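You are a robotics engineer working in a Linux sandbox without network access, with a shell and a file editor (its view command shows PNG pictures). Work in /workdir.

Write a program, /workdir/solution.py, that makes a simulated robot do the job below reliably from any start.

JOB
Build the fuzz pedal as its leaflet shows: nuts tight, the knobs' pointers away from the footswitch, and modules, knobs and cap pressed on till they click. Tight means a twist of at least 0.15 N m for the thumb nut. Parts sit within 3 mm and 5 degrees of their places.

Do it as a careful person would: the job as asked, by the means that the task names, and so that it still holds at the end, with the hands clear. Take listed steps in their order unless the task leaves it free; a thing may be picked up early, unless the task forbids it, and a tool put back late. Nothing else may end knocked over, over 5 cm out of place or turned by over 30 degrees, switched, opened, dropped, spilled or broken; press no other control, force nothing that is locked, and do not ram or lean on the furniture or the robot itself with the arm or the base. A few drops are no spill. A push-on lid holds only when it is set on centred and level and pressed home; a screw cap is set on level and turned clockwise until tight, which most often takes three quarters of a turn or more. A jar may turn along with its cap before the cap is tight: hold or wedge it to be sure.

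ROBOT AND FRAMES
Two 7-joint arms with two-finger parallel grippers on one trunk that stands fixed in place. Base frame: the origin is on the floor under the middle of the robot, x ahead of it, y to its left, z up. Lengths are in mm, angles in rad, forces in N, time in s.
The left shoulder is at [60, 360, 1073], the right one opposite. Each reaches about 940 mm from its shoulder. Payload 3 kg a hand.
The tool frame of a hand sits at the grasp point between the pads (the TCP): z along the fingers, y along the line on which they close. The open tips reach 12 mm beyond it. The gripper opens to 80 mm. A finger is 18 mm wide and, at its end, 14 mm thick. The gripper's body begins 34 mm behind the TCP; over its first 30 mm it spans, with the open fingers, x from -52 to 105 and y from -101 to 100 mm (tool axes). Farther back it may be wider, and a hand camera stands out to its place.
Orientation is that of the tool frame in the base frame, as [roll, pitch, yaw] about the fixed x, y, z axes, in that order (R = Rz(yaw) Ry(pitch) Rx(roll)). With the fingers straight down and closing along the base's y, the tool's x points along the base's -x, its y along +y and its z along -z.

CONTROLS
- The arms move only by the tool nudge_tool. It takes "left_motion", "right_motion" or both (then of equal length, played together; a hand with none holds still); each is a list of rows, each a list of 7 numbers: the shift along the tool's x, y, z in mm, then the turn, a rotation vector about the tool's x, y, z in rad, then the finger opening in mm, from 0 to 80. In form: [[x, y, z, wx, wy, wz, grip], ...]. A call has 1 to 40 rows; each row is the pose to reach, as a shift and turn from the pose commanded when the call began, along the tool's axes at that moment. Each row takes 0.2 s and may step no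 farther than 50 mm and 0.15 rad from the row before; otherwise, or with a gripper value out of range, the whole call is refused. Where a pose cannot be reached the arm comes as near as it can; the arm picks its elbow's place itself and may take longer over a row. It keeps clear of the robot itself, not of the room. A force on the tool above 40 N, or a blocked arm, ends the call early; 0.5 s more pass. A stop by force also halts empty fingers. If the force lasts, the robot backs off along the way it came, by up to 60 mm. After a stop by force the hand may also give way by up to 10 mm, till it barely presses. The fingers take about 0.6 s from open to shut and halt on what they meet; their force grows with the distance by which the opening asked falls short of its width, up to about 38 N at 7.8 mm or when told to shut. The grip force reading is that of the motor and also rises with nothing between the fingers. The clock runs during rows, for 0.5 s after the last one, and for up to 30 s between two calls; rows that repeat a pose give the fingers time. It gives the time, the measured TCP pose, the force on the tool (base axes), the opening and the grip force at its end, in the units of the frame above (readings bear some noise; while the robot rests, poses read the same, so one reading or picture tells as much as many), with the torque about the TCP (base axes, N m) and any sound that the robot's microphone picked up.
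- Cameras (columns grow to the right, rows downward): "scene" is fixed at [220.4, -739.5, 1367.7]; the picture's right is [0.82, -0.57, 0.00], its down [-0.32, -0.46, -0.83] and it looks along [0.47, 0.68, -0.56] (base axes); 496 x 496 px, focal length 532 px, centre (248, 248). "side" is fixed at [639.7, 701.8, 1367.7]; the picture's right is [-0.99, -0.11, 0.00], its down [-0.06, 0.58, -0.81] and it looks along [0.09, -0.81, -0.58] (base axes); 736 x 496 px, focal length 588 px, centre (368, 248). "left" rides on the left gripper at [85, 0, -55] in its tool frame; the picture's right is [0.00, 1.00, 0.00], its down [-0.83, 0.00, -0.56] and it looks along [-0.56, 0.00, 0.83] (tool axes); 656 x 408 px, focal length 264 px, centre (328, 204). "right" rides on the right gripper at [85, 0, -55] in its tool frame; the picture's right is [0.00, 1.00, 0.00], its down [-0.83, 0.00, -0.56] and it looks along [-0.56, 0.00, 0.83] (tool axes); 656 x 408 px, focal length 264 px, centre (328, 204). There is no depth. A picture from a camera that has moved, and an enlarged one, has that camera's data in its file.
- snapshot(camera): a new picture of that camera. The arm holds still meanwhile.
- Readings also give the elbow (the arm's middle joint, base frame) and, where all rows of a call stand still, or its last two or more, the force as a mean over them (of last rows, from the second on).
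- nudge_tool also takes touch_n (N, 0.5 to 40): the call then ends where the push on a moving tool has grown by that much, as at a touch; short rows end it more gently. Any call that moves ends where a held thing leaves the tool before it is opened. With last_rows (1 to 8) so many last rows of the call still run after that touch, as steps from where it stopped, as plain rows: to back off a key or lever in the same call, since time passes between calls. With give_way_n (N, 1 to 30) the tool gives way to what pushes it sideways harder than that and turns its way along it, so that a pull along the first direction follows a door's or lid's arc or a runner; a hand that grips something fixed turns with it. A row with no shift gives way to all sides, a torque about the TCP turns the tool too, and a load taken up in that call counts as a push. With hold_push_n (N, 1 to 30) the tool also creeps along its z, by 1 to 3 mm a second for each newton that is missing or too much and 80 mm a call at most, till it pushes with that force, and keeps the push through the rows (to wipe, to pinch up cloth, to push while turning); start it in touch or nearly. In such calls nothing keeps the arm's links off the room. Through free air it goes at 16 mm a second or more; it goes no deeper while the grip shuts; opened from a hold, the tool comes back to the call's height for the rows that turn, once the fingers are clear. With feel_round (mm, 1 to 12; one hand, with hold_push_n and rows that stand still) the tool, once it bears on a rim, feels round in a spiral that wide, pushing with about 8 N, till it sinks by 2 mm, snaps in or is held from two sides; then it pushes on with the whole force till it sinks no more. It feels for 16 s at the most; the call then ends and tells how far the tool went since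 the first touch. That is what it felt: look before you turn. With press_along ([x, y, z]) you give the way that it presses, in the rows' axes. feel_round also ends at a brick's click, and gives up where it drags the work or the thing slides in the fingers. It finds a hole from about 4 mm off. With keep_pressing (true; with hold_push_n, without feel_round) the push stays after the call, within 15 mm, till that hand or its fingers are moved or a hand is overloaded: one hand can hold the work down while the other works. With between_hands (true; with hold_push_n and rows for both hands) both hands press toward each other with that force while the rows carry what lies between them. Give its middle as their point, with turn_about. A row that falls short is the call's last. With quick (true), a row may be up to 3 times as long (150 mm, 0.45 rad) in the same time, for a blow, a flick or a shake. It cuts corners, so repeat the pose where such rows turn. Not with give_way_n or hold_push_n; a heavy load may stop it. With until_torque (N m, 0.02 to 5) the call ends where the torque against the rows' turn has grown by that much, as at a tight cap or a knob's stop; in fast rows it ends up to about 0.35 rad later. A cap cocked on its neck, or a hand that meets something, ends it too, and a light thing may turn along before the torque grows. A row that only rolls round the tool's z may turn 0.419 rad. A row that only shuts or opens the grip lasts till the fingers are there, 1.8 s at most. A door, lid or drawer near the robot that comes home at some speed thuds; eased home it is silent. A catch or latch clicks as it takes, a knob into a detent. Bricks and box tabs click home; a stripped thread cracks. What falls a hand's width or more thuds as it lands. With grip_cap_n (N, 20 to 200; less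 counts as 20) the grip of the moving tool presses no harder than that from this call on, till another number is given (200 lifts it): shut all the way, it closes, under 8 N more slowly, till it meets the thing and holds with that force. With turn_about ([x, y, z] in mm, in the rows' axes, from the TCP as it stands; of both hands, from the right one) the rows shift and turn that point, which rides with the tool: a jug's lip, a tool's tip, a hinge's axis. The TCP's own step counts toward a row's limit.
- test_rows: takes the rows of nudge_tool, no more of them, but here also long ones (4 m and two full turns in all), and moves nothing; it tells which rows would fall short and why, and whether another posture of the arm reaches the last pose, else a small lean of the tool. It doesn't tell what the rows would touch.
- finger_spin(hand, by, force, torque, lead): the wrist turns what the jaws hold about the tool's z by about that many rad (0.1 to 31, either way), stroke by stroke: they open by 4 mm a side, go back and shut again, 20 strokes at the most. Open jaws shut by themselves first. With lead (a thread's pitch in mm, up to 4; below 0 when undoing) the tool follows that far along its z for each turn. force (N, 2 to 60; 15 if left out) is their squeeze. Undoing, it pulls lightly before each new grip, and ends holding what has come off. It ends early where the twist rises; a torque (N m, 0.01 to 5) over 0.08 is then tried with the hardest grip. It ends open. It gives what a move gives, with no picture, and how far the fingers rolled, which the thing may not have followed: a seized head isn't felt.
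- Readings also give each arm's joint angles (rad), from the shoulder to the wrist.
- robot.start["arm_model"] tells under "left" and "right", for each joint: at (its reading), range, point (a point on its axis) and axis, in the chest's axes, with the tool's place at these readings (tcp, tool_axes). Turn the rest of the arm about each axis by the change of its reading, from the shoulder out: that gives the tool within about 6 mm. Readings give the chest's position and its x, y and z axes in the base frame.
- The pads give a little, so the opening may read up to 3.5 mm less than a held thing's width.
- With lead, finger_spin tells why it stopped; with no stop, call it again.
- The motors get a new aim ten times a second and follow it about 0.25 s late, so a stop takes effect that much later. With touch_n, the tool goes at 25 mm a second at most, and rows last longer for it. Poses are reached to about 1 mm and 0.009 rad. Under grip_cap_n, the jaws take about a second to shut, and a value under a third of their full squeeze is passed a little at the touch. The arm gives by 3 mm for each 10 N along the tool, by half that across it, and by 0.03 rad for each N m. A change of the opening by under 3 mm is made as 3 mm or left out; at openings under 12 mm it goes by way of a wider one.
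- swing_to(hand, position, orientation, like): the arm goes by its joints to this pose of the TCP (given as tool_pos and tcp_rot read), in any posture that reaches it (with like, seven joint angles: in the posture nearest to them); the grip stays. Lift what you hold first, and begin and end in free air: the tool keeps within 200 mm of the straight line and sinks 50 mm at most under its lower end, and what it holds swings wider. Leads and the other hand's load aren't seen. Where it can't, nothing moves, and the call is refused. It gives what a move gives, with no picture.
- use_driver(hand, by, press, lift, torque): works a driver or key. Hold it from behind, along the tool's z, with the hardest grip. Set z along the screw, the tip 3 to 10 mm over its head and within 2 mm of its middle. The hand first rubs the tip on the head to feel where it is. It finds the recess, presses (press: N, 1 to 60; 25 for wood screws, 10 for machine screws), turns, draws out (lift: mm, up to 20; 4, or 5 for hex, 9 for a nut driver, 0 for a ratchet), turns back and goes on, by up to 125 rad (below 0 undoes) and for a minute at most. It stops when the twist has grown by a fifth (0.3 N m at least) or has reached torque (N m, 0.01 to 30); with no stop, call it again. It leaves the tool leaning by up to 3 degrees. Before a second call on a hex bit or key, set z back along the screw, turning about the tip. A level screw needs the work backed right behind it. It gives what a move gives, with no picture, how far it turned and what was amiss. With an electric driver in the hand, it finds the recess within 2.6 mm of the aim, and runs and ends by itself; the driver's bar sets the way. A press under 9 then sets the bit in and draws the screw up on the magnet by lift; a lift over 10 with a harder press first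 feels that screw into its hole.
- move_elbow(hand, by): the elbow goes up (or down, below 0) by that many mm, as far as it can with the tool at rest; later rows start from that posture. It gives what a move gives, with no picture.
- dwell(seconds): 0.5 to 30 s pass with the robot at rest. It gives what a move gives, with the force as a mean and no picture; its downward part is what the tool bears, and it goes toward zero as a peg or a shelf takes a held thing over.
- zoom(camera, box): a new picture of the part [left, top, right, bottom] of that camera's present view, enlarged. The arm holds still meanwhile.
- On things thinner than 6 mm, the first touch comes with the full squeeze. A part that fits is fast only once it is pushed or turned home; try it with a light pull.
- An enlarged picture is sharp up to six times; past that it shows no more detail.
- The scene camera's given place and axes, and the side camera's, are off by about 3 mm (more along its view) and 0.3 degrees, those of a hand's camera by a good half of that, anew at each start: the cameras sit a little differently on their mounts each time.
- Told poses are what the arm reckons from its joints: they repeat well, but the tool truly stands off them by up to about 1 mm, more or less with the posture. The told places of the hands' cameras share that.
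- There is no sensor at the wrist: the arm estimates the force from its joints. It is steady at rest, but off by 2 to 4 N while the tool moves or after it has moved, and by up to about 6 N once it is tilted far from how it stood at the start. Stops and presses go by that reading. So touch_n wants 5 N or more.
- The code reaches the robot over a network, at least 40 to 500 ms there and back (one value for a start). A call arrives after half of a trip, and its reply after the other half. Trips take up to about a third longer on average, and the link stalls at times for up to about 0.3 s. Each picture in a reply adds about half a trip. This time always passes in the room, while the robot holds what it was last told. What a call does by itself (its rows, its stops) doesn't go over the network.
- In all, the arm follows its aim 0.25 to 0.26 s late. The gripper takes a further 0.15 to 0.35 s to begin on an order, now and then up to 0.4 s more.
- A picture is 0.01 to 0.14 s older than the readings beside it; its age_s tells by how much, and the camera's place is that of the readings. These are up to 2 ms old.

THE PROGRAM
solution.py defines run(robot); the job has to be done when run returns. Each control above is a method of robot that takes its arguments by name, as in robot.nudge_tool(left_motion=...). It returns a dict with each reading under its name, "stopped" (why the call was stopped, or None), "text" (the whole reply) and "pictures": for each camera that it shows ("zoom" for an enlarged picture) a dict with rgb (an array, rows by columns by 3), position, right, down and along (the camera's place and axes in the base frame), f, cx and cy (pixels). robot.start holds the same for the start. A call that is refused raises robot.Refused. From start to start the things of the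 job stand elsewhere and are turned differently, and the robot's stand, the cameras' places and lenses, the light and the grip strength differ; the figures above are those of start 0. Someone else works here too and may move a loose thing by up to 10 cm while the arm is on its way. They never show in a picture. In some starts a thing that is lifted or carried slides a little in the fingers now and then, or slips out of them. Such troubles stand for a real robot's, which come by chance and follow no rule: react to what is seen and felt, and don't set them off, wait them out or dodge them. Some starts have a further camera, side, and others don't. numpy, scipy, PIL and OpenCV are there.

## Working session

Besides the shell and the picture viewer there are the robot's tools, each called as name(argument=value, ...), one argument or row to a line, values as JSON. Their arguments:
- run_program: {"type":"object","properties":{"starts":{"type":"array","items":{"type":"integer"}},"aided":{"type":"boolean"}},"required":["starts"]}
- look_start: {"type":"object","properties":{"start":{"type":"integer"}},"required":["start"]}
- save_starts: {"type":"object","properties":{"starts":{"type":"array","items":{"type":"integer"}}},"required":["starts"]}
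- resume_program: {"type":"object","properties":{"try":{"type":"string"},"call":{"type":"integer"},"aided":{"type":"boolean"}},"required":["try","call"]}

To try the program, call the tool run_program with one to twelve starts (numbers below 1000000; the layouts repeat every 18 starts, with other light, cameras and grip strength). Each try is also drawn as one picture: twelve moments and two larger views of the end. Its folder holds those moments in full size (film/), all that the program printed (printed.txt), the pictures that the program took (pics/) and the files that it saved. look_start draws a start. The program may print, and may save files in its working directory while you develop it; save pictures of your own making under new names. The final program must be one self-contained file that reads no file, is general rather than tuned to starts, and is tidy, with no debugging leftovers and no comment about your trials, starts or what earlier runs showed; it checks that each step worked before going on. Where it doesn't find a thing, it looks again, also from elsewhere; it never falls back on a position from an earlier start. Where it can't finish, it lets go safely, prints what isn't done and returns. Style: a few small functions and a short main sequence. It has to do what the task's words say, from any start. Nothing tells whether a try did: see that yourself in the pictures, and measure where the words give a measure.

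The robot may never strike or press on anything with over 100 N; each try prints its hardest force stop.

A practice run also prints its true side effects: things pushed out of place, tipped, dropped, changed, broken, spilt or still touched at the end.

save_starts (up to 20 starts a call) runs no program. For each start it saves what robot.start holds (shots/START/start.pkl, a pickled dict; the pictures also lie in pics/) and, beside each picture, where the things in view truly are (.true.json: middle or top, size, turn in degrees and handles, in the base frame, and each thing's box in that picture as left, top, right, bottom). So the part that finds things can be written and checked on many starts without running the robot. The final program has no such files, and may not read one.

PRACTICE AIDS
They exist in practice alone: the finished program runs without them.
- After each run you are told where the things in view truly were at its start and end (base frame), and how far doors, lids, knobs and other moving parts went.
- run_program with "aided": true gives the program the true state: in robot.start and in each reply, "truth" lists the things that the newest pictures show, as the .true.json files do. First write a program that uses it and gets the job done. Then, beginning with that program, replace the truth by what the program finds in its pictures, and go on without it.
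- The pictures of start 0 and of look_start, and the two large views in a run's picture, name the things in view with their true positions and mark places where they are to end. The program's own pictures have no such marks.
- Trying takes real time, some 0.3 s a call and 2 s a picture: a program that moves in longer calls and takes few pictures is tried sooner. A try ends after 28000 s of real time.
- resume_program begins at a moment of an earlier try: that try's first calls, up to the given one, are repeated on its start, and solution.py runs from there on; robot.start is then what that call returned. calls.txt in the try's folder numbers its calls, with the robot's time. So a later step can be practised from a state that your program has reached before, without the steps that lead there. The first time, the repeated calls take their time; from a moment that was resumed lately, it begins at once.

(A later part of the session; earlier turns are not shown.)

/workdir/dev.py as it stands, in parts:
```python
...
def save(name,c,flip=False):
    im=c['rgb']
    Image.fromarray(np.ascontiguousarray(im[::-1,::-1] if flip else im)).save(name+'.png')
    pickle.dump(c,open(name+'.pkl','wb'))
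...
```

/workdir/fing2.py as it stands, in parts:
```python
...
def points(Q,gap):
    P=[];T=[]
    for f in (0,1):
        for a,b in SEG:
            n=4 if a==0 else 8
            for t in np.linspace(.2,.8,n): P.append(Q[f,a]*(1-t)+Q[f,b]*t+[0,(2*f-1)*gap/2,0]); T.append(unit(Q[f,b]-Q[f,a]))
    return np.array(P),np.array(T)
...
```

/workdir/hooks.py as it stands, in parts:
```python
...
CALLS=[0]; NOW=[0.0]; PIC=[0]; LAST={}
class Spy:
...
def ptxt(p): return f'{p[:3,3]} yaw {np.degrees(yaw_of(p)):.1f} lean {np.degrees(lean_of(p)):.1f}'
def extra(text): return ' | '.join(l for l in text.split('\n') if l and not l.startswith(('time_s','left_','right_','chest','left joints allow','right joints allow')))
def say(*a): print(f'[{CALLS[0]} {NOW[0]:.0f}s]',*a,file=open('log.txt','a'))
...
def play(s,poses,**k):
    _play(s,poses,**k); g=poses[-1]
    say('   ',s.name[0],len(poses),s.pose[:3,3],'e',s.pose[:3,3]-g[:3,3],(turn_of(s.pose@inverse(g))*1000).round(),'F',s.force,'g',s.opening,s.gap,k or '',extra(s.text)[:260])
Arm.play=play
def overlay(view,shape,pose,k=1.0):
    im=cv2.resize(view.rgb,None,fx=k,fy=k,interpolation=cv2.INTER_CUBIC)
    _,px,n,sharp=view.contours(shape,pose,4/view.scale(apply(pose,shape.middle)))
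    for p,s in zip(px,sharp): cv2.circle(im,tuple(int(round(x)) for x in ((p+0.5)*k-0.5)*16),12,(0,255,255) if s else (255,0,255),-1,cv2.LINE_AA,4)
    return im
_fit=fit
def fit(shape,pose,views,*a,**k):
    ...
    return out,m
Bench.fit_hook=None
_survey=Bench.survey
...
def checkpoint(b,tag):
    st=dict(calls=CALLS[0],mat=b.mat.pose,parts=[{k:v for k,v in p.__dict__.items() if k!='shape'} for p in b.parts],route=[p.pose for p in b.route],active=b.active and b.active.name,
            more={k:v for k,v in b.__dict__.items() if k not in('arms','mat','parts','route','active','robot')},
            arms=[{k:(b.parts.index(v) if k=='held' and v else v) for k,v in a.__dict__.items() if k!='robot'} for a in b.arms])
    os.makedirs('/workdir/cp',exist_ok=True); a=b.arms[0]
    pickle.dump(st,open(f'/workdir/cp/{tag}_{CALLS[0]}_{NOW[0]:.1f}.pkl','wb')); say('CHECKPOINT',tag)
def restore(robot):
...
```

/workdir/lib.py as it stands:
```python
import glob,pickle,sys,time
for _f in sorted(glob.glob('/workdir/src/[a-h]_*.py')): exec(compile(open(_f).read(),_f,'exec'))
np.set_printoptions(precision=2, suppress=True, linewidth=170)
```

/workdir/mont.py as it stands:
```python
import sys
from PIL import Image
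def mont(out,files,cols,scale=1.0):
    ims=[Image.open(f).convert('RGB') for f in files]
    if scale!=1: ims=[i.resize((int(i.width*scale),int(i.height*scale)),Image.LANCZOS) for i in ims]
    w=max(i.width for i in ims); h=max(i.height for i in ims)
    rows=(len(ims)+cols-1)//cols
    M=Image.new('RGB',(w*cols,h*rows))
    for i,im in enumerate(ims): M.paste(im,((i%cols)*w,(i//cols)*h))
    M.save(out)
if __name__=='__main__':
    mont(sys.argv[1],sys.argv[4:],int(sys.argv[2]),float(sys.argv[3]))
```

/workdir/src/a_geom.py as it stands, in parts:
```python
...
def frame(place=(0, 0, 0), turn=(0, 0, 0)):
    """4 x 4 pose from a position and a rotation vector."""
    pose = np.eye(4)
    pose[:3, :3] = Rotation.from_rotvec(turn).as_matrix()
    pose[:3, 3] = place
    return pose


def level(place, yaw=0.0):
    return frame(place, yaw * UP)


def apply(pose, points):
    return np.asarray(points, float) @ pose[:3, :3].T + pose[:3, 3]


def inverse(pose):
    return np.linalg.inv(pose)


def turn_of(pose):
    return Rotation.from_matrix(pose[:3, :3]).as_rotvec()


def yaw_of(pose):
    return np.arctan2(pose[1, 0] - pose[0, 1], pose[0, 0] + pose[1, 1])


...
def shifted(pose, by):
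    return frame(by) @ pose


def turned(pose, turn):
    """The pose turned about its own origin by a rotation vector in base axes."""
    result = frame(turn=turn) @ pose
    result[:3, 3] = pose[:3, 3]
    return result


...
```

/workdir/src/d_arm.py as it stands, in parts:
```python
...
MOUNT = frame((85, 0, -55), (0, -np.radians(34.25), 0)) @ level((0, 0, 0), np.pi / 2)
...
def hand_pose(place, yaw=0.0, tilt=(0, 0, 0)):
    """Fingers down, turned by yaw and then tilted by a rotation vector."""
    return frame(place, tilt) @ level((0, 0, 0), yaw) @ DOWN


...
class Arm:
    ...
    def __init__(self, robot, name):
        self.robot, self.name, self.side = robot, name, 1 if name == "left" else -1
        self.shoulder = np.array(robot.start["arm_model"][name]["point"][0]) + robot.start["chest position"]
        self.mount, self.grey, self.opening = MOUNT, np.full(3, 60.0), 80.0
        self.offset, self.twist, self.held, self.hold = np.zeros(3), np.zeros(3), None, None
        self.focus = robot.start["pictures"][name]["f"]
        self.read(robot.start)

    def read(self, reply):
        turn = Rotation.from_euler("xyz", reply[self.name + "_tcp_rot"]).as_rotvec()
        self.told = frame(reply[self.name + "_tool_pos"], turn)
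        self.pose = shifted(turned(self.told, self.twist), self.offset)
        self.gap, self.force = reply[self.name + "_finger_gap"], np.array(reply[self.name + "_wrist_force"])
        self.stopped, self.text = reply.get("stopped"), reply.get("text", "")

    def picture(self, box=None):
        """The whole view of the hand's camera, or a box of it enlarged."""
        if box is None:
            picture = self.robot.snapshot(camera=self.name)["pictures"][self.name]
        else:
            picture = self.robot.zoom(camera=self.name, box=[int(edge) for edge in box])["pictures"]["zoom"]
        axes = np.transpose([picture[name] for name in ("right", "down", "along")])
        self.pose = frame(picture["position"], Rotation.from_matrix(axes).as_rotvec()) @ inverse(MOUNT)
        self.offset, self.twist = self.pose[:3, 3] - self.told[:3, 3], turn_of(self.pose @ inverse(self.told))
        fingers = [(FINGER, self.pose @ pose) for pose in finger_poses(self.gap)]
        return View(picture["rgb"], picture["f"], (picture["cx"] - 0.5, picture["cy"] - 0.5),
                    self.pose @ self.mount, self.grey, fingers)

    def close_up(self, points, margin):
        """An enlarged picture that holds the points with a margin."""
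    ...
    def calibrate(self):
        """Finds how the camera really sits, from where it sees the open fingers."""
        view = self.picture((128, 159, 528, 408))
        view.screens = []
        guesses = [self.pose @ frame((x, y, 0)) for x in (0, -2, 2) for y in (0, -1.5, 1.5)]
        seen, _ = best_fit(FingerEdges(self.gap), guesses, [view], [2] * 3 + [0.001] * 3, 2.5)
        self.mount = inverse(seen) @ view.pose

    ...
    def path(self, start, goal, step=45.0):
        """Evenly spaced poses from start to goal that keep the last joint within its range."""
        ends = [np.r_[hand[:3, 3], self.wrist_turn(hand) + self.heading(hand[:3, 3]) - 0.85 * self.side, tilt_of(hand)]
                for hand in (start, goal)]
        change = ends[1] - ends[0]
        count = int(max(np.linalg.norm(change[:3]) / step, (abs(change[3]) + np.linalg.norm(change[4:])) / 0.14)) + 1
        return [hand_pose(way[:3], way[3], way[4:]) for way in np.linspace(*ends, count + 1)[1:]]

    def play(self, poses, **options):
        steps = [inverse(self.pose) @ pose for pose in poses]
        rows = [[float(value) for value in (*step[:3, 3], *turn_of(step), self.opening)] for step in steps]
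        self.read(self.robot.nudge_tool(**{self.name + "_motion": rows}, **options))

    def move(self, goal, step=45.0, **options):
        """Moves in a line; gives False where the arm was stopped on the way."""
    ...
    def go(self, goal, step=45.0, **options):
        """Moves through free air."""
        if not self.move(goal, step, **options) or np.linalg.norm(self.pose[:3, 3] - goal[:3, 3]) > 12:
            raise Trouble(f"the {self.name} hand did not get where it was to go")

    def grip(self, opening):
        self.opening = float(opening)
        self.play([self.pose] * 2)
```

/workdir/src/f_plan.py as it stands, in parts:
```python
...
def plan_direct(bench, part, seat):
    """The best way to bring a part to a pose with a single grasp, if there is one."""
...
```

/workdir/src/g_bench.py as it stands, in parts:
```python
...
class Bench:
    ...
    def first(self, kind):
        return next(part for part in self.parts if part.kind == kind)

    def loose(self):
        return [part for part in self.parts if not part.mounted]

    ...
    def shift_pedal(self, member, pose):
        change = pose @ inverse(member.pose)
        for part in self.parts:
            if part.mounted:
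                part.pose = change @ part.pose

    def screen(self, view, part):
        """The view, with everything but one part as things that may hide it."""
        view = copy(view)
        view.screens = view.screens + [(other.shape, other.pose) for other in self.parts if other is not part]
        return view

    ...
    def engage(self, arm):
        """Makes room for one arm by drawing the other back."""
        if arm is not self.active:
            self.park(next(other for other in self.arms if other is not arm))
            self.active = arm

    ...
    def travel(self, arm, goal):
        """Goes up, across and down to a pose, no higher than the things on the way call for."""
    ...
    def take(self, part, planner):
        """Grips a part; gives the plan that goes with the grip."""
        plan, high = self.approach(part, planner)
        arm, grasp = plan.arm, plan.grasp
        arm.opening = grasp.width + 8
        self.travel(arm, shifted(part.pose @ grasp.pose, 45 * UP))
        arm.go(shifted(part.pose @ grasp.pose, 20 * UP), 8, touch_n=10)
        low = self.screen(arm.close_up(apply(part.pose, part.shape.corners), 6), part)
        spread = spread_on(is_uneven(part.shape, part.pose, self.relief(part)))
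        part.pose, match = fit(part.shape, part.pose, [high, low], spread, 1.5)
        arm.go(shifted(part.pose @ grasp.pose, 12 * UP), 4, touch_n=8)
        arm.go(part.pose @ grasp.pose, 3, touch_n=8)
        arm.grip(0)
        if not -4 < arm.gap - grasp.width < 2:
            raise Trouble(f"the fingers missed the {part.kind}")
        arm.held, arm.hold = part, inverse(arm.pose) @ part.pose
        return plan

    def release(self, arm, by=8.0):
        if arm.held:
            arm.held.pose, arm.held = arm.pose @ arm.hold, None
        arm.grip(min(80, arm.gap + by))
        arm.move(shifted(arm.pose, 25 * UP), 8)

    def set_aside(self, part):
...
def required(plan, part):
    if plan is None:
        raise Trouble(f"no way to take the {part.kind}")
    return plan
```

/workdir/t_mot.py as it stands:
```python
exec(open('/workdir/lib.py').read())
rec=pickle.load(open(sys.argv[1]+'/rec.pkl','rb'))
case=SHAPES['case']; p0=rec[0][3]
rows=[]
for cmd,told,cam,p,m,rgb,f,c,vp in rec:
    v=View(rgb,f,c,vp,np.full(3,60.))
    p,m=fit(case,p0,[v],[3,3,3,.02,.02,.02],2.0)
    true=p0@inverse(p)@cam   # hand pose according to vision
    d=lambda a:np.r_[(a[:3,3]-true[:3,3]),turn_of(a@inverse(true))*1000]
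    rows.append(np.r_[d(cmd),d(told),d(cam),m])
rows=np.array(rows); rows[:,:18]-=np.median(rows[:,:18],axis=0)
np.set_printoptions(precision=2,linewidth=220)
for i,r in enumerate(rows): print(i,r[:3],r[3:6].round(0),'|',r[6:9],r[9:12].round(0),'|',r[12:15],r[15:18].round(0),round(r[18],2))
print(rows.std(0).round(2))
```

```bash
cd /workdir; cat >> t_mot.py <<'E'
C=np.array([r[0][:3,3] for r in rec]); S=np.diff(C,axis=0)
for s,r in zip(S,rows[1:]): print(s,r[:3])
E
python t_mot.py runs/014_start2 | tail -29
```

```text
[ 0.16 -0.03 -0.11] [ 0.07 -0.11  0.24]
[ 0.01 -0.    4.22] [ 0.09  0.04 -0.44]
[ 5.04 10.1  -0.12] [ 0.25 -0.26  0.22]
[ 0.   -0.    1.25] [ 0.11 -0.15  0.38]
[0.55 0.73 0.32] [-0.29  0.22 -0.12]
[-0.31 -0.12  0.04] [-0.56  0.12 -0.1 ]
[-0.    0.   -2.11] [-0.4   0.15  0.06]
[-0.78 -7.23  2.22] [ 0.25 -0.28  0.08]
[ 0.   -0.    0.16] [ 0.34 -0.24  0.34]
[-0.23 -0.54 -0.36] [-0.28  0.14 -0.09]
[ 0.04  0.2  -0.23] [-0.23  0.36 -0.33]
[-0.18  0.09 -9.08] [-0.07 -0.1  -0.01]
[ -6.37 -10.7   -0.77] [-0.28 -0.15 -0.03]
[-0.04  0.02 -1.96] [-0.39 -0.05 -0.01]
[-1.34 -1.79 -0.35] [ 0.45 -0.18  0.35]
[ 0.    0.36 -0.19] [ 0.47  0.15 -0.09]
[-0.05  0.03 -2.58] [0.16 0.12 0.01]
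[ 9.46 -5.68  1.73] [-0.19  0.3  -0.29]
[ 0.01 -0.01  0.26] [-0.12  0.26  0.05]
[-1.41 -1.5  -0.64] [0.2  0.34 0.49]
[ 0.01  0.67 -0.18] [ 0.47 -0.22  0.16]
[ -0.31   0.37 -10.92] [ 0.17  0.31 -0.03]
[ 5.68 10.41 -2.62] [ 0.48 -0.11  0.15]
[-0.01  0.01 -0.19] [ 0.43 -0.04 -0.15]
[0.44 0.58 1.1 ] [-0.09  0.28 -0.09]
[-0.18  0.4  -0.16] [ 0.07 -0.38 -0.17]
[ -0.29   0.34 -10.12] [-0.59  0.04  0.28]
[-12.44   2.8    1.75] [-0.16 -0.44  0.56]
[ 0.06 -0.04  1.34] [-0.28 -0.43 -0.22]
```

```bash
cd /workdir; python - <<'E'
s=open('src/d_arm.py').read()
s=s.replace('''        self.offset, self.twist, self.held, self.hold = np.zeros(3), np.zeros(3), None, None
''','''        self.offset, self.twist, self.slack = np.zeros(3), np.zeros(3), frame()
        self.held, self.hold = None, None
''')
s=s.replace('''        self.pose = shifted(turned(self.told, self.twist), self.offset)
        self.gap, self.force = reply[self.name + "_finger_gap"], np.array(reply[self.name + "_wrist_force"])
        self.stopped, self.text = reply.get("stopped"), reply.get("text", "")
''','''        self.gap, self.force = reply[self.name + "_finger_gap"], np.array(reply[self.name + "_wrist_force"])
        self.stopped, self.text = reply.get("stopped"), reply.get("text", "")
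        self.reckon()

    def reckon(self):
        self.pose = shifted(turned(self.told, self.twist), self.offset)
        if self.held:
            self.held.pose = self.pose @ self.hold
''')
s=s.replace('''        self.pose = frame(picture["position"], Rotation.from_matrix(axes).as_rotvec()) @ inverse(MOUNT)
        self.offset, self.twist = self.pose[:3, 3] - self.told[:3, 3], turn_of(self.pose @ inverse(self.told))
''','''        pose = frame(picture["position"], Rotation.from_matrix(axes).as_rotvec()) @ inverse(MOUNT)
        self.offset, self.twist = pose[:3, 3] - self.told[:3, 3], turn_of(pose @ inverse(self.told))
        self.reckon()
''')
s=s.replace('''        steps = [inverse(self.pose) @ pose for pose in poses]
        rows = [[float(value) for value in (*step[:3, 3], *turn_of(step), self.opening)] for step in steps]
        self.read(self.robot.nudge_tool(**{self.name + "_motion": rows}, **options))
''','''        """Runs through poses. Rows count from the commanded pose, which is off the hand's by some slack."""
        steps = [inverse(self.pose @ self.slack) @ pose for pose in poses]
        rows = [[float(value) for value in (*step[:3, 3], *turn_of(step), self.opening)] for step in steps]
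        self.read(self.robot.nudge_tool(**{self.name + "_motion": rows}, **options))
        miss = inverse(self.pose) @ poses[-1]
        followed = not self.stopped and np.linalg.norm(miss[:3, 3]) < 2 and np.linalg.norm(turn_of(miss)) < 0.015
        self.slack = frame(0.7 * miss[:3, 3], 0.7 * turn_of(miss)) if followed else frame()
''')
s=s.replace("+ 1\n        return [hand_pose(way","+ 1\n        return [hand_pose(way").replace("/ 0.14)) + 1","/ 0.135)) + 1")
open('src/d_arm.py','w').write(s)
s=open('src/g_bench.py').read()
s=s.replace('''        arm.held, arm.hold = part, inverse(arm.pose) @ part.pose
        return plan
''','''        arm.held, arm.hold = part, inverse(grasp.pose)
        return plan
''')
s=s.replace('''        if arm.held:
            arm.held.pose, arm.held = arm.pose @ arm.hold, None
''','''        arm.held = None
''')
open('src/g_bench.py','w').write(s)
E
cat > src/h_job.py <<'E'


# ---------------------------------------------------------------- the job

# For each part: what it sits on, its places there, and how far over a place it begins to engage.
SEATS = {"battery": ("case", [(-29.75, 38, 6)], 8),
         "board": ("case", [(0, 0, 12)], 7),
         "red": ("board", [(*SOCKETS["red"], 1.8)], 5),
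         "yellow": ("board", [(*SOCKETS["yellow"], 1.8)], 5),
         "lid": ("case", [(0, 0, 39)], 17),
         "nut": ("case", [(*stud, 42) for stud in STUDS], 14),
         "knob": ("board", [(*shaft, 33) for shaft in SHAFTS], 11),
         "cap": ("board", [(*SWITCH, 36)], 8)}
AROUND = np.array([(0, 0, 0), (1, 0, 0), (-1, 0, 0), (0, 1, 0), (0, -1, 0)])


def see_held(arm):
    """Measures how the part sits in the fingers."""
    part = arm.held
    view = arm.close_up(apply(part.pose, part.shape.corners), 6)
    guesses = [shifted(part.pose, 2 * way @ arm.pose[:3, ::2].T) for way in AROUND[:, :2]]
    pose, match = best_fit(part.shape, guesses, [view], [1, 0.3, 1, 0.01, 0.04, 0.02], 2.0, arm.pose[:3, :3])
    arm.hold = inverse(arm.pose) @ pose
    arm.reckon()
    return match


def see_pedal(bench, arm, member, points, doubt):
    """Measures where the pedal stands, by a member of it in a picture round some points."""
    view = bench.screen(arm.close_up(points, 20), member)
    guesses = [level(member.pose[:3, 3] + doubt * way, yaw_of(member.pose)) for way in AROUND]
    pose, match = best_fit(member.shape, guesses, [view], [doubt, doubt, 0.5 * doubt, 0.002, 0.002, 0.01 * doubt], 1.5)
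    bench.shift_pedal(member, pose)
    return match


def line_up(bench, kind, place):
    owner_kind, _, entry = SEATS[kind]
    owner = bench.first(owner_kind)
    part = next(part for part in bench.loose() if part.kind == kind)
    while plan_direct(bench, part, owner.pose @ level(place)) is None:
        bench.set_aside(part)
    plan = bench.take(part, lambda: required(plan_direct(bench, part, owner.pose @ level(place)), part))
    arm, seat = plan.arm, inverse(owner.pose) @ plan.goal
    see_held(arm)

    def hand(height):
        return shifted(owner.pose @ seat @ inverse(arm.hold), height * UP)

    high = max(entry + 12, 50 - place[2] - 12 * (owner_kind == "board"))
    bench.travel(arm, hand(high))
    see_held(arm)
    anchor = bench.first("lid") if bench.first("lid").mounted else owner
    see_pedal(bench, arm, anchor, apply(anchor.pose, anchor.shape.corners), 2)
    arm.go(hand(high))
    arm.go(hand(entry + 6), 4, touch_n=8)
    see_pedal(bench, arm, owner, apply(owner.pose @ seat, part.shape.corners * (1.5 if kind == "battery" else 1)), 0.8)
    arm.go(hand(entry + 2), 2, touch_n=8)
    return arm, part, owner, hand
E
python - <<'E'
s=open('/workdir/hooks.py').read()
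a=s.index('_fit=fit'); b=s.index('Bench.fit_hook')
s=s[:a]+'''_fit=fit; INNER=[0]
def note(shape,pose,views,out,m):
    if views[-1].rgb.shape[1]<=656:
        name=next((n for n,s in SHAPES.items() if s is shape),'fingers'); PIC[0]+=1; os.makedirs('o',exist_ok=True)
        Image.fromarray(overlay(views[-1],shape,out)).save(f'o/{CALLS[0]:04d}_{name}_{PIC[0]%10}.jpg',quality=88)
        say('  fit',name,len(views),f'm {m:.2f}',ptxt(out),'d',apply(out,shape.middle)-apply(pose,shape.middle),np.degrees(turn_of(out@inverse(pose))))
def fit(shape,pose,views,*a,**k):
    out,m=_fit(shape,pose,views,*a,**k)
    if not INNER[0]: note(shape,pose,views,out,m)
    return out,m
_best_fit=best_fit
def best_fit(shape,guesses,views,*a,**k):
    guesses=list(guesses); INNER[0]+=1
    try: out,m=_best_fit(shape,guesses,views,*a,**k)
    finally: INNER[0]-=1
    note(shape,guesses[0],views,out,m); return out,m
'''+s[b:]
s=s.replace("extra(s.text)[:260]","extra(s.text).replace('the force on the tool changed by as much as was asked','TOUCH').replace('the commanded pose now lies on the row','')[:400]")
open('/workdir/hooks.py','w').write(s)
E
cat > solution.py <<'E'
exec(open('/workdir/lib.py').read()); exec(open('/workdir/hooks.py').read())
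def settle(b,arm,part,owner,by):
    b.release(arm,by); arm.go(shifted(arm.pose,30*UP)); part.mounted=True
    see_pedal(b,arm,owner,apply(owner.pose,owner.shape.corners),1.5); v=b.screen(arm.close_up(apply(part.pose,part.shape.corners),8),part)
    part.pose,m=best_fit(part.shape,[shifted(part.pose,w) for w in AROUND],[v],[2,2,2,.02,.02,.05]); say('REL',ptxt(inverse(owner.pose)@part.pose))
    checkpoint(b,part.kind)
def run(robot):
    robot=Spy(robot); b=restore(robot); L,R=b.arms
    for a in b.arms:
        a.slack=frame(); a.mount=MOUNT; a.grip(80); a.calibrate(); say('MOUNT',a.mount[:3,3])
    for kind,by in (('battery',3.2),('board',4)):
        arm,part,owner,hand=line_up(b,kind,SEATS[kind][1][0])
        arm.move(hand(-1),1,touch_n=6); say('LEFT',arm.pose[:3,3]-hand(0)[:3,3])
        settle(b,arm,part,owner,by)
    arm,part,owner,hand=line_up(b,'red',SEATS['red'][1][0]); checkpoint(b,'redover')
    arm.move(hand(-1),.5,touch_n=6); say('LEFT',arm.pose[:3,3]-hand(0)[:3,3])
    for f in (10,15,20,30):
        arm.play([arm.pose]*8,hold_push_n=f); say('LEFT',arm.pose[:3,3]-hand(0)[:3,3])
        if 'click' in arm.text: break
    settle(b,arm,part,owner,4)
E
```

```text
(no output)
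```

resume_program(
  try="011_start2",
  call=71,
)

```text
start 2: the program crashed; ended at 212 s after 55 calls; force stops 0; side effects: none; picture: runs/015_start2/film.png
truly, at the start (base frame, mm): nine volt battery middle [641.0, 305.0, 757.0], turned 154.0 degrees; circuit board middle [788.0, 346.0, 770.0], turned 110.0 degrees; pedal lid middle [823.0, -259.0, 767.0], turned -90.0 degrees; red clipping module middle [635.0, 156.0, 754.0], turned -32.0 degrees; yellow clipping module middle [751.0, 203.0, 754.0], turned 68.0 degrees; thumb nut middle [684.0, -250.0, 754.0], turned 94.0 degrees; thumb nut middle [620.0, -59.0, 754.0], turned 123.0 degrees; pedal knob middle [610.0, -124.0, 756.0], turned -173.0 degrees; pedal knob middle [719.0, -140.0, 756.0], turned 162.0 degrees; pedal knob middle [734.0, -379.0, 756.0], turned -146.0 degrees; footswitch cap middle [612.0, -351.0, 754.0], turned -56.0 degrees; pedal board middle [753.0, -14.0, 748.0], turned -90.0 degrees; pedal case middle [808.0, -14.0, 776.0], turned -90.0 degrees
truly, at the end (base frame, mm): nine volt battery middle [661.0, 41.0, 763.0], turned -91.0 degrees; circuit board middle [692.0, 2.0, 782.0], turned -90.0 degrees; pedal lid middle [823.0, -259.0, 767.0], turned -90.0 degrees; red clipping module middle [635.0, 156.0, 754.0], turned -32.0 degrees; yellow clipping module middle [751.0, 203.0, 754.0], turned 68.0 degrees; thumb nut middle [684.0, -250.0, 754.0], turned 94.0 degrees; thumb nut middle [601.0, -84.0, 754.0], turned 101.0 degrees; pedal knob middle [610.0, -124.0, 756.0], turned -173.0 degrees; pedal knob middle [719.0, -140.0, 756.0], turned 162.0 degrees; pedal knob middle [734.0, -379.0, 756.0], turned -146.0 degrees; footswitch cap middle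 [612.0, -351.0, 754.0], turned -56.0 degrees; pedal case middle [691.0, 3.0, 776.0], turned -90.0 degrees; pedal board middle [753.0, -14.0, 748.0], turned -90.0 degrees
Traceback (most recent call last):
  File "solution.py", line 15, in run
    arm,part,owner,hand=line_up(b,'red',SEATS['red'][1][0]); checkpoint(b,'redover')
                        ~~~~~~~^^^^^^^^^^^^^^^^^^^^^^^^^^^^
  File "/workdir/src/h_job.py", line 42, in line_up
    bench.set_aside(part)
    ~~~~~~~~~~~~~~~^^^^^^
  File "/workdir/src/g_bench.py", line 129, in set_aside
    plan = self.take(part, lambda: required(plan_aside(self, part), part))
  File "/workdir/src/g_bench.py", line 107, in take
    plan, high = self.approach(part, planner)
                 ~~~~~~~~~~~~~^^^^^^^^^^^^^^^
  File "/workdir/src/g_bench.py", line 100, in approach
    plan = planner()
  File "/workdir/src/g_bench.py", line 129, in <lambda>
    plan = self.take(part, lambda: required(plan_aside(self, part), part))
                                   ~~~~~~~~^^^^^^^^^^^^^^^^^^^^^^^^^^^^^^
  File "/workdir/src/g_bench.py", line 140, in required
    raise Trouble(f"no way to take the {part.kind}")
<run_path>.Trouble: no way to take the red
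```

```bash
cd /workdir; cut -c1-230 runs/015_start2/log.txt; O=runs/015_start2/o; ls $O; python mont.py v/m.jpg 2 1.0 $(ls $O/* | tail -6)
```

```text
[71 123s] RESTORED /workdir/cp/dragged_71_122.9.pkl
[72 125s]     l 2 [ 540.59  430.67 1000.01] e [-0.4 -0.4  0. ] [ 1. -1. -2.] F [-0.8 -0.9  1. ] g 80.0 79.9  
[73 125s]   fit fingers 1 m 0.98 [ 540.43  434.44 1000.4 ] yaw -72.0 lean 179.8 d [0.37 2.88 0.58] [-0.01  0.01  0.02]
[73 125s] MOUNT [ 82.45  -1.37 -54.43]
[74 127s]     r 2 [632.54   0.45 872.08] e [ 0.2  0.2 -0.2] [0. 1. 0.] F [-0.8 -1.1 -0.9] g 80.0 79.9  
[75 127s]   fit fingers 1 m 1.00 [631.85  -1.95 871.63] yaw -157.0 lean 179.9 d [-0.26 -2.2  -0.75] [-0.   -0.03  0.02]
[75 127s] MOUNT [ 82.8   -0.25 -55.75]
[76 128s]     r 3 [631.61   0.35 899.68] e [-0.5   0.1  -0.32] [-0. -2. -0.] F [ 0.4 -0.4 -1.1] g 80.0 79.9  
[77 132s]     r 13 [ 539.31 -430.35  998.88] e [-0.69 -0.35 -1.12] [ 1. -1.  1.] F [-0.6 -1.  -0.4] g 80.0 79.9  
[78 134s]     l 9 [642.16 304.46 834.92] e [-0.71 -0.16 -0.23] [ 4. -1. -1.] F [ 0.1 -0.2  0. ] g 34.4 34.9  
[79 134s]   fit battery 1 m 0.89 [641.44 305.24 746.6 ] yaw -115.8 lean 0.3 d [-0.26 -0.1  -1.81] [ 0.22 -0.14 -3.31]
[80 136s]     l 3 [641.42 305.6  813.74] e [-0.39 -0.46  0.14] [4. 2. 2.] F [-0.4  0.  -0.3] g 34.4 34.9  
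[81 138s]     l 6 [641.62 305.7  788.74] e [-0.19 -0.36  0.14] [4. 2. 2.] F [ 1.5 -0.2  1.2] g 34.4 34.9 {'touch_n': 10} 
[82 138s]   fit battery 2 m 0.91 [641.32 305.29 746.63] yaw -115.7 lean 0.2 d [-0.09  0.05  0.03] [-0.01  0.16  0.09]
[83 140s]     l 5 [641.93 305.85 780.39] e [ 0.17 -0.26 -0.24] [-4. -3. -1.] F [0.1 0.  0.3] g 34.4 34.9 {'touch_n': 8} 
[84 142s]     l 6 [642.03 305.65 769.39] e [ 0.27 -0.46  0.76] [-4. -3. -1.] F [ 0.8 -0.4  1.7] g 34.4 34.9 {'touch_n': 8} 
[85 143s]     l 2 [641.93 305.65 769.19] e [-0.1  0.  -0.2] [-0. -0.  0.] F [ 0.8 -0.7  1.8] g 0.0 25.4  
[86 143s]   fit battery 1 m 0.97 [641.83 304.67 746.53] yaw -116.0 lean 0.4 d [ 0.2  -0.13 -0.55] [-0.26  0.43 -0.29]
[87 146s]     l 7 [641.87 306.16 833.18] e [-0.2   0.4   0.23] [ 0.  0. -0.] F [ 0.5 -0.7 -1.4] g 0.0 25.4  
[88 150s]     l 18 [657.87  36.76 832.98] e [-1.03 -0.56  0.03] [-2.  4. -4.] F [ 1.8 -0.9  0. ] g 0.0 25.4  
[89 150s]   fit battery 1 m 0.98 [657.51  36.26 810.31] yaw -0.6 lean 0.3 d [-0.14 -0.01 -0.07] [-0.06 -0.36  0.08]
[90 150s]   fit case 1 m 0.25 [691.47  -0.21 746.29] yaw -0.6 lean 0.1 d [ 2.07  0.44 -0.35] [-0.01 -0.05 -0.23]
[91 153s]     l 3 [660.56  37.67 818.43] e [-0.82 -0.13 -0.44] [1. 1. 1.] F [ 0.4 -0.5  0.6] g 0.0 25.4  
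[92 155s]     l 10 [660.76  37.87 788.53] e [-0.62  0.07 -0.34] [3. 1. 1.] F [ 0.1 -0.7 -0.4] g 0.0 25.6 {'touch_n': 8} 
[93 155s]   fit case 1 m 0.33 [691.77  -0.17 746.13] yaw -0.3 lean 0.0 d [ 0.3   0.04 -0.15] [-0.   -0.    0.27]
[94 158s]     l 5 [660.9   37.64 785.19] e [-0.63 -0.06  0.44] [ 3.  1. -5.] F [ 0.3 -0.8 -0.8] g 0.0 25.6 {'touch_n': 8} 
[95 160s]     l 14 [661.1   37.44 784.09] e [-0.43 -0.26 10.34] [ 3.  1. -5.] F [ 0.4 -0.7  0.6] g 0.0 25.4 {'touch_n': 6} stopped in row 5 (left hand): TOUCH; 's line, as far along as the tool got
[95 160s] LEFT [-0.43 -0.26  9.34]
[96 161s]     l 2 [661.1   37.44 784.09] e [0. 0. 0.] [-0. -0. -0.] F [ 0.3 -0.4  0.2] g 28.599999999999998 28.4  
[97 163s]     l 6 [660.2   37.54 808.99] e [-0.9  0.1 -0.1] [-0. -0. -0.] F [ 0.  -1.1 -0.3] g 28.599999999999998 28.4  
[98 164s]     l 3 [660.2   38.04 838.59] e [ 0.   0.5 -0.4] [-0. -2. -0.] F [ 0.8 -1.5  1. ] g 28.599999999999998 28.4  
[99 164s]   fit case 1 m 0.28 [691.82   1.73 745.89] yaw -0.2 lean 0.1 d [ 0.02  1.89 -0.24] [ 0.03 -0.05  0.1 ]
[100 164s]   fit battery 1 m 0.38 [658.51  38.05 764.25] yaw -4.0 lean 1.1 d [-3.16 -1.34  3.03] [-1.19  0.54 -3.48]
[100 164s] REL [-33.43  36.2   18.37] yaw -3.8 lean 1.2
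[100 164s] CHECKPOINT battery
[101 168s]     l 11 [824.19 359.81 837.72] e [-1.25  1.17 -0.61] [-3. -1.  4.] F [ 1.2 -1.4  0.1] g 26 25.4  
[102 168s]   fit board 1 m 0.77 [788.9  347.2  746.39] yaw -160.2 lean 0.3 d [ 0.41  0.06 -2.02] [ 0.21 -0.17 -0.23]
[103 171s]     l 3 [822.55 359.91 816.1 ] e [-1.09  0.3  -0.45] [-0. -1.  2.] F [ 0.  -0.9  0. ] g 26 25.4  
[104 173s]     l 6 [822.95 359.51 791.  ] e [-0.69 -0.1  -0.55] [-0. -1.  2.] F [ 0.5  0.  -0.3] g 26 25.4 {'touch_n': 10} 
[105 173s]   fit board 2 m 0.77 [788.87 347.22 746.34] yaw -160.2 lean 0.2 d [-0.    0.04 -0.05] [-0.06  0.06  0.01]
[106 176s]     l 4 [823.21 360.2  782.91] e [-0.43  0.54 -0.53] [ 0. -1.  1.] F [1.  0.2 1.3] g 26 25.4 {'touch_n': 8} 
[107 177s]     l 6 [823.01 359.9  771.01] e [-0.63  0.24 -0.43] [ 0. -1.  1.] F [0.3 1.1 1.8] g 26 25.4 {'touch_n': 8} 
[108 179s]     l 2 [823.01 360.   771.11] e [0.  0.1 0.1] [0. 2. 0.] F [0.6 1.6 2. ] g 0.0 17.2  
[109 179s]   fit board 1 m 0.79 [788.41 347.19 746.32] yaw -159.9 lean 0.1 d [0.43 0.11 0.4 ] [-0.16 -0.01  0.29]
[110 182s]     l 7 [823.05 359.6  834.61] e [0.3  0.   0.12] [-3.  3. -0.] F [ 0.2 -1.5 -0.8] g 0.0 17.2  
[111 187s]     l 20 [694.15  84.8  834.81] e [0.18 0.27 0.29] [-2. -2.  1.] F [ 0.1 -0.2 -0.9] g 0.0 17.2  
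[112 189s]     l 9 [654.75   2.6  834.41] e [-0.49  0.59 -0.08] [1. 2. 4.] F [-0.2 -1.9 -0.2] g 0.0 17.2  
[113 189s]   fit board 1 m 0.77 [692.49   2.84 809.91] yaw 0.0 lean 0.1 d [-0.01 -0.04  0.11] [-0.06  0.01 -0.07]
[114 189s]   fit case 1 m 0.80 [691.06   2.79 746.35] yaw -0.2 lean 0.2 d [-0.65  1.05  0.46] [0.01 0.24 0.02]
[115 193s]     l 3 [654.49   2.73 820.37] e [-0.18 -0.33 -0.64] [ 1. -3. -3.] F [ 1.2  0.1 -0.8] g 0.0 17.2  
[116 195s]     l 9 [654.19   2.63 796.17] e [-0.48 -0.43  0.16] [ 1. -3. -3.] F [0.8 0.2 0.2] g 0.0 17.2 {'touch_n': 8} 
[117 195s]   fit case 1 m 0.74 [691.47   2.65 746.38] yaw -0.2 lean 0.0 d [ 0.43 -0.14  0.02] [-0.02  0.04  0.03]
[118 198s]     l 5 [655.35   2.68 792.24] e [ 0.39 -0.23  0.33] [ 1.  2. -5.] F [ 0.6 -0.6 -1.2] g 0.0 17.2 {'touch_n': 8} 
[119 201s]     l 13 [654.75   2.48 782.94] e [-0.21 -0.43  1.03] [0. 4. 4.] F [-0.2 -1.2  2.2] g 0.0 17.2 {'touch_n': 6} 
[119 201s] LEFT [-0.21 -0.43  0.03]
[120 203s]     l 2 [654.75   2.58 782.84] e [ 0.   0.1 -0.1] [ 0.  0. -0.] F [ 0.5 -0.8  0.5] g 21.2 21.2  
[121 205s]     l 6 [655.05   2.78 807.24] e [ 0.3  0.2 -0.6] [ 0.  0. -0.] F [-0.9  0.3 -0.9] g 21.2 21.2  
[122 206s]     l 3 [654.65   2.58 837.04] e [-0.4 -0.2 -0.2] [ 0.  0. -0.] F [ 0.1 -0.3  0.4] g 21.2 21.2  
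[123 206s]   fit case 1 m 0.73 [691.27   2.88 746.57] yaw -0.2 lean 0.1 d [-0.13  0.23  0.19] [ 0.    0.15 -0.08]
[124 206s]   fit board 1 m 0.76 [690.91   2.45 758.68] yaw -0.1 lean 0.3 d [-0.12 -0.15  0.22] [ 0.01 -0.06 -0.04]
[124 206s] REL [-0.39 -0.43 12.11] yaw 0.2 lean 0.1
[124 206s] CHECKPOINT board
[125 212s]     l 13 [639.36 158.52 829.67] e [-0.2  -0.01 -0.36] [-4. -2.  0.] F [-0.7 -2.1 -1.2] g 24 24.2  
[126 212s]   fit red 1 m 1.00 [630.55 148.16 752.64] yaw 58.1 lean 90.1 d [-1.27 -2.28 -1.83] [-0.02  0.09 -1.99]
0073_fingers_1.jpg
0075_fingers_2.jpg
0079_battery_3.jpg
0082_battery_4.jpg
0086_battery_5.jpg
0089_battery_6.jpg
0090_case_7.jpg
0093_case_8.jpg
0099_case_9.jpg
0100_battery_0.jpg
0102_board_1.jpg
0105_board_2.jpg
0109_board_3.jpg
0113_board_4.jpg
0114_case_5.jpg
0117_case_6.jpg
0123_case_7.jpg
0124_board_8.jpg
0126_red_9.jpg
```

View /workdir/v/m.jpg

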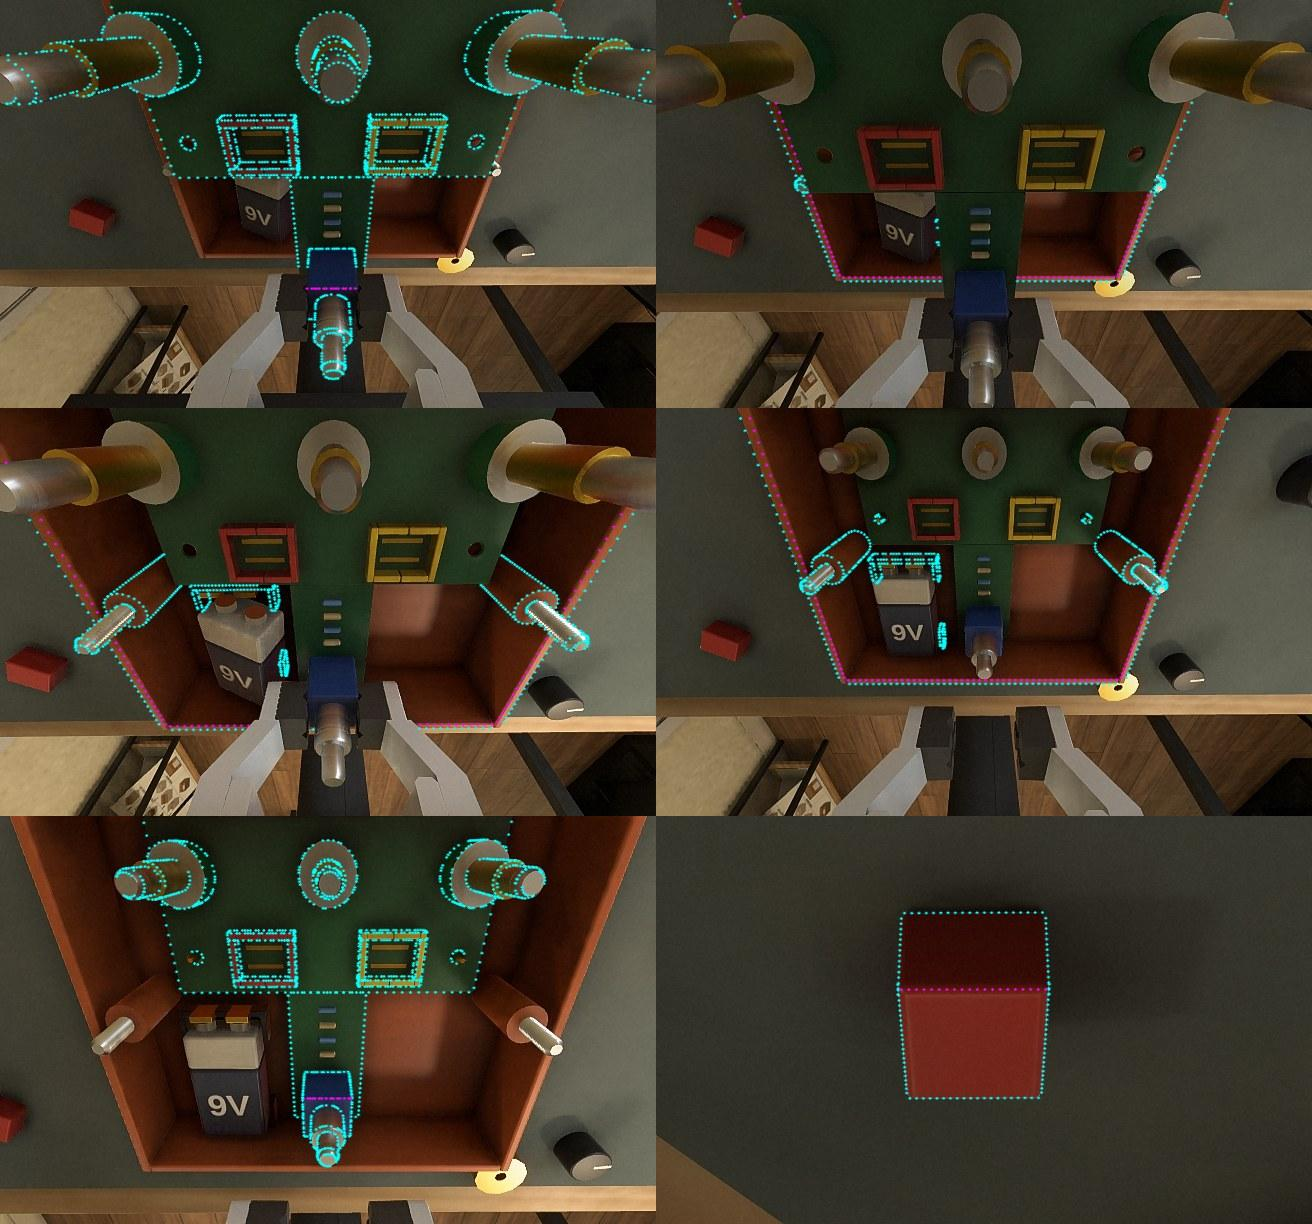

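```bash
cd /workdir; cat t_plan.py t_survey.py; sed -n 1,200p fitdev.py | cut -c1-200 | grep -n "def " 
```

```text
exec(open('/workdir/lib.py').read())
class R: pass
SEAT={'battery':[(-29.75,38,6)],'board':[(0,0,12)],'red':[(16,21,13.8)],'yellow':[(16,-21,13.8)],'lid':[(0,0,39)],'nut':[(*s,42) for s in STUDS],'knob':[(*s,45) for s in SHAFTS],'cap':[(*SWITCH,48)]}
for n in map(int,sys.argv[1:]):
    r=R(); r.start=pickle.load(open(f'shots/{n}/start.pkl','rb')); b=Bench(r); t0=time.time()
    m,ps=pickle.load(open(f'v/found{n}.pkl','rb')); b.mat=Part('mat',m); b.parts=[Part(k,p) for k,p in ps]; case=b.first('case'); case.mounted=True
    b.route=plan_route(b); line=f'L{n} {b.route[-1].pose[:2,3]}'
    def aside(p):
        global line
        pl=plan_aside(b,p)
        if pl is None: line+=f' !!{p.kind}{p.middle.round()} picks={len(picks(b,p))}'; return
        line+=f' >{p.kind}({pl.arm.name[0]} {np.linalg.norm(tilt_of(p.pose@pl.grasp.pose)):.2f}/{np.linalg.norm(tilt_of(pl.goal@pl.grasp.pose)):.2f} d{np.linalg.norm((pl.goal-p.pose)[:2,3]):.0f})'
        g=pl.goal if pl.goal[2,2]>0 else pl.goal@OVERTURN
        p.pose=resting(p.shape,level((0,0,0),yaw_of(g)),np.r_[apply(g,p.shape.middle)[:2],m[2,3]])
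    for p in in_the_way(b,b.route): aside(p)
    pl=plan_direct(b,case,b.route[-1].pose); line+=' | case '+(pl.arm.name[0] if pl else '!!'); case.pose=b.route[-1].pose; b.route=[]
    for kind,seats in SEAT.items():
        for s in seats:
            p=[q for q in b.loose() if q.kind==kind][0]; seat=case.pose@level(s); pl=plan_direct(b,p,seat)
            if pl is None: aside(p); pl=plan_direct(b,p,seat)
            if pl is None: line+=f' !!!{kind}'
            elif pl.cost>.6: line+=f' {kind}:{pl.cost:.1f}'
            p.pose=seat; p.mounted=True
    print(line,f'{time.time()-t0:.0f}s',flush=True)
exec(open('/workdir/fitdev.py').read()); exec(open('/workdir/src/e_find.py').read())
import time
for n in map(int,sys.argv[1:]):
    t0=time.time(); views=stitched(n); T=truth(n)
    mat=find_mat(views); known=[]; line=f'L{n} mat {mat.pose[:3,3].round(0)}'
    for kind in dict.fromkeys(KIT):
        k=KIT.count(kind); got=find_parts(kind,k,views,mat,known); line+=' '+kind[:4]
        for r,p in got[:k]:
            known.append(p); mid=p.middle; ts=[t for t in T if t['kind']==kind]; line+=f' {r:.2f}'
            if not ts: continue
            t=min(ts,key=lambda t:np.linalg.norm(mid-t['centre'])); e=np.linalg.norm((mid-t['centre'])[:2]); dy=(np.degrees(yaw_of(p.pose))-t['yaw']-90+180)%360-180
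            ln=np.degrees(lean_of(p.pose))
            if e>6 or abs(ln-t['tilt'])>3 or (kind in('case','lid','board','battery','knob') and abs(dy)>10 and t['tilt']<45): line+=f" BAD(e{e:.0f} dy{dy:.0f} lean{ln:.0f}/{t['tilt']})"
        if len(got)<k: line+=' MISSING'
        line+=f' [{got[k][0]:.2f}]' if len(got)>k else ''
    print(line,f'{time.time()-t0:.0f}s',flush=True)
    pickle.dump((mat.pose,[(p.kind,p.pose) for p in known]),open(f'v/found{n}.pkl','wb'))
    sheet('v/a.png',[draw(v,[(p.shape,p.pose) for p in known+[mat]],1) for v in views],1)
7:def campose(c):
9:def draw(view,items,k=1.5):
16:def sheet(out,ims,cols):
21:def load(s,name,run='007'):
23:def survey(n):
29:def truth(n):
37:def mkview(c,grey=np.array([60.,60,48]),pose=None): return View(c['rgb'],c['f'],(c['cx']-.5,c['cy']-.5),campose(c) if pose is None else pose,grey)
38:def stitched(n):
```

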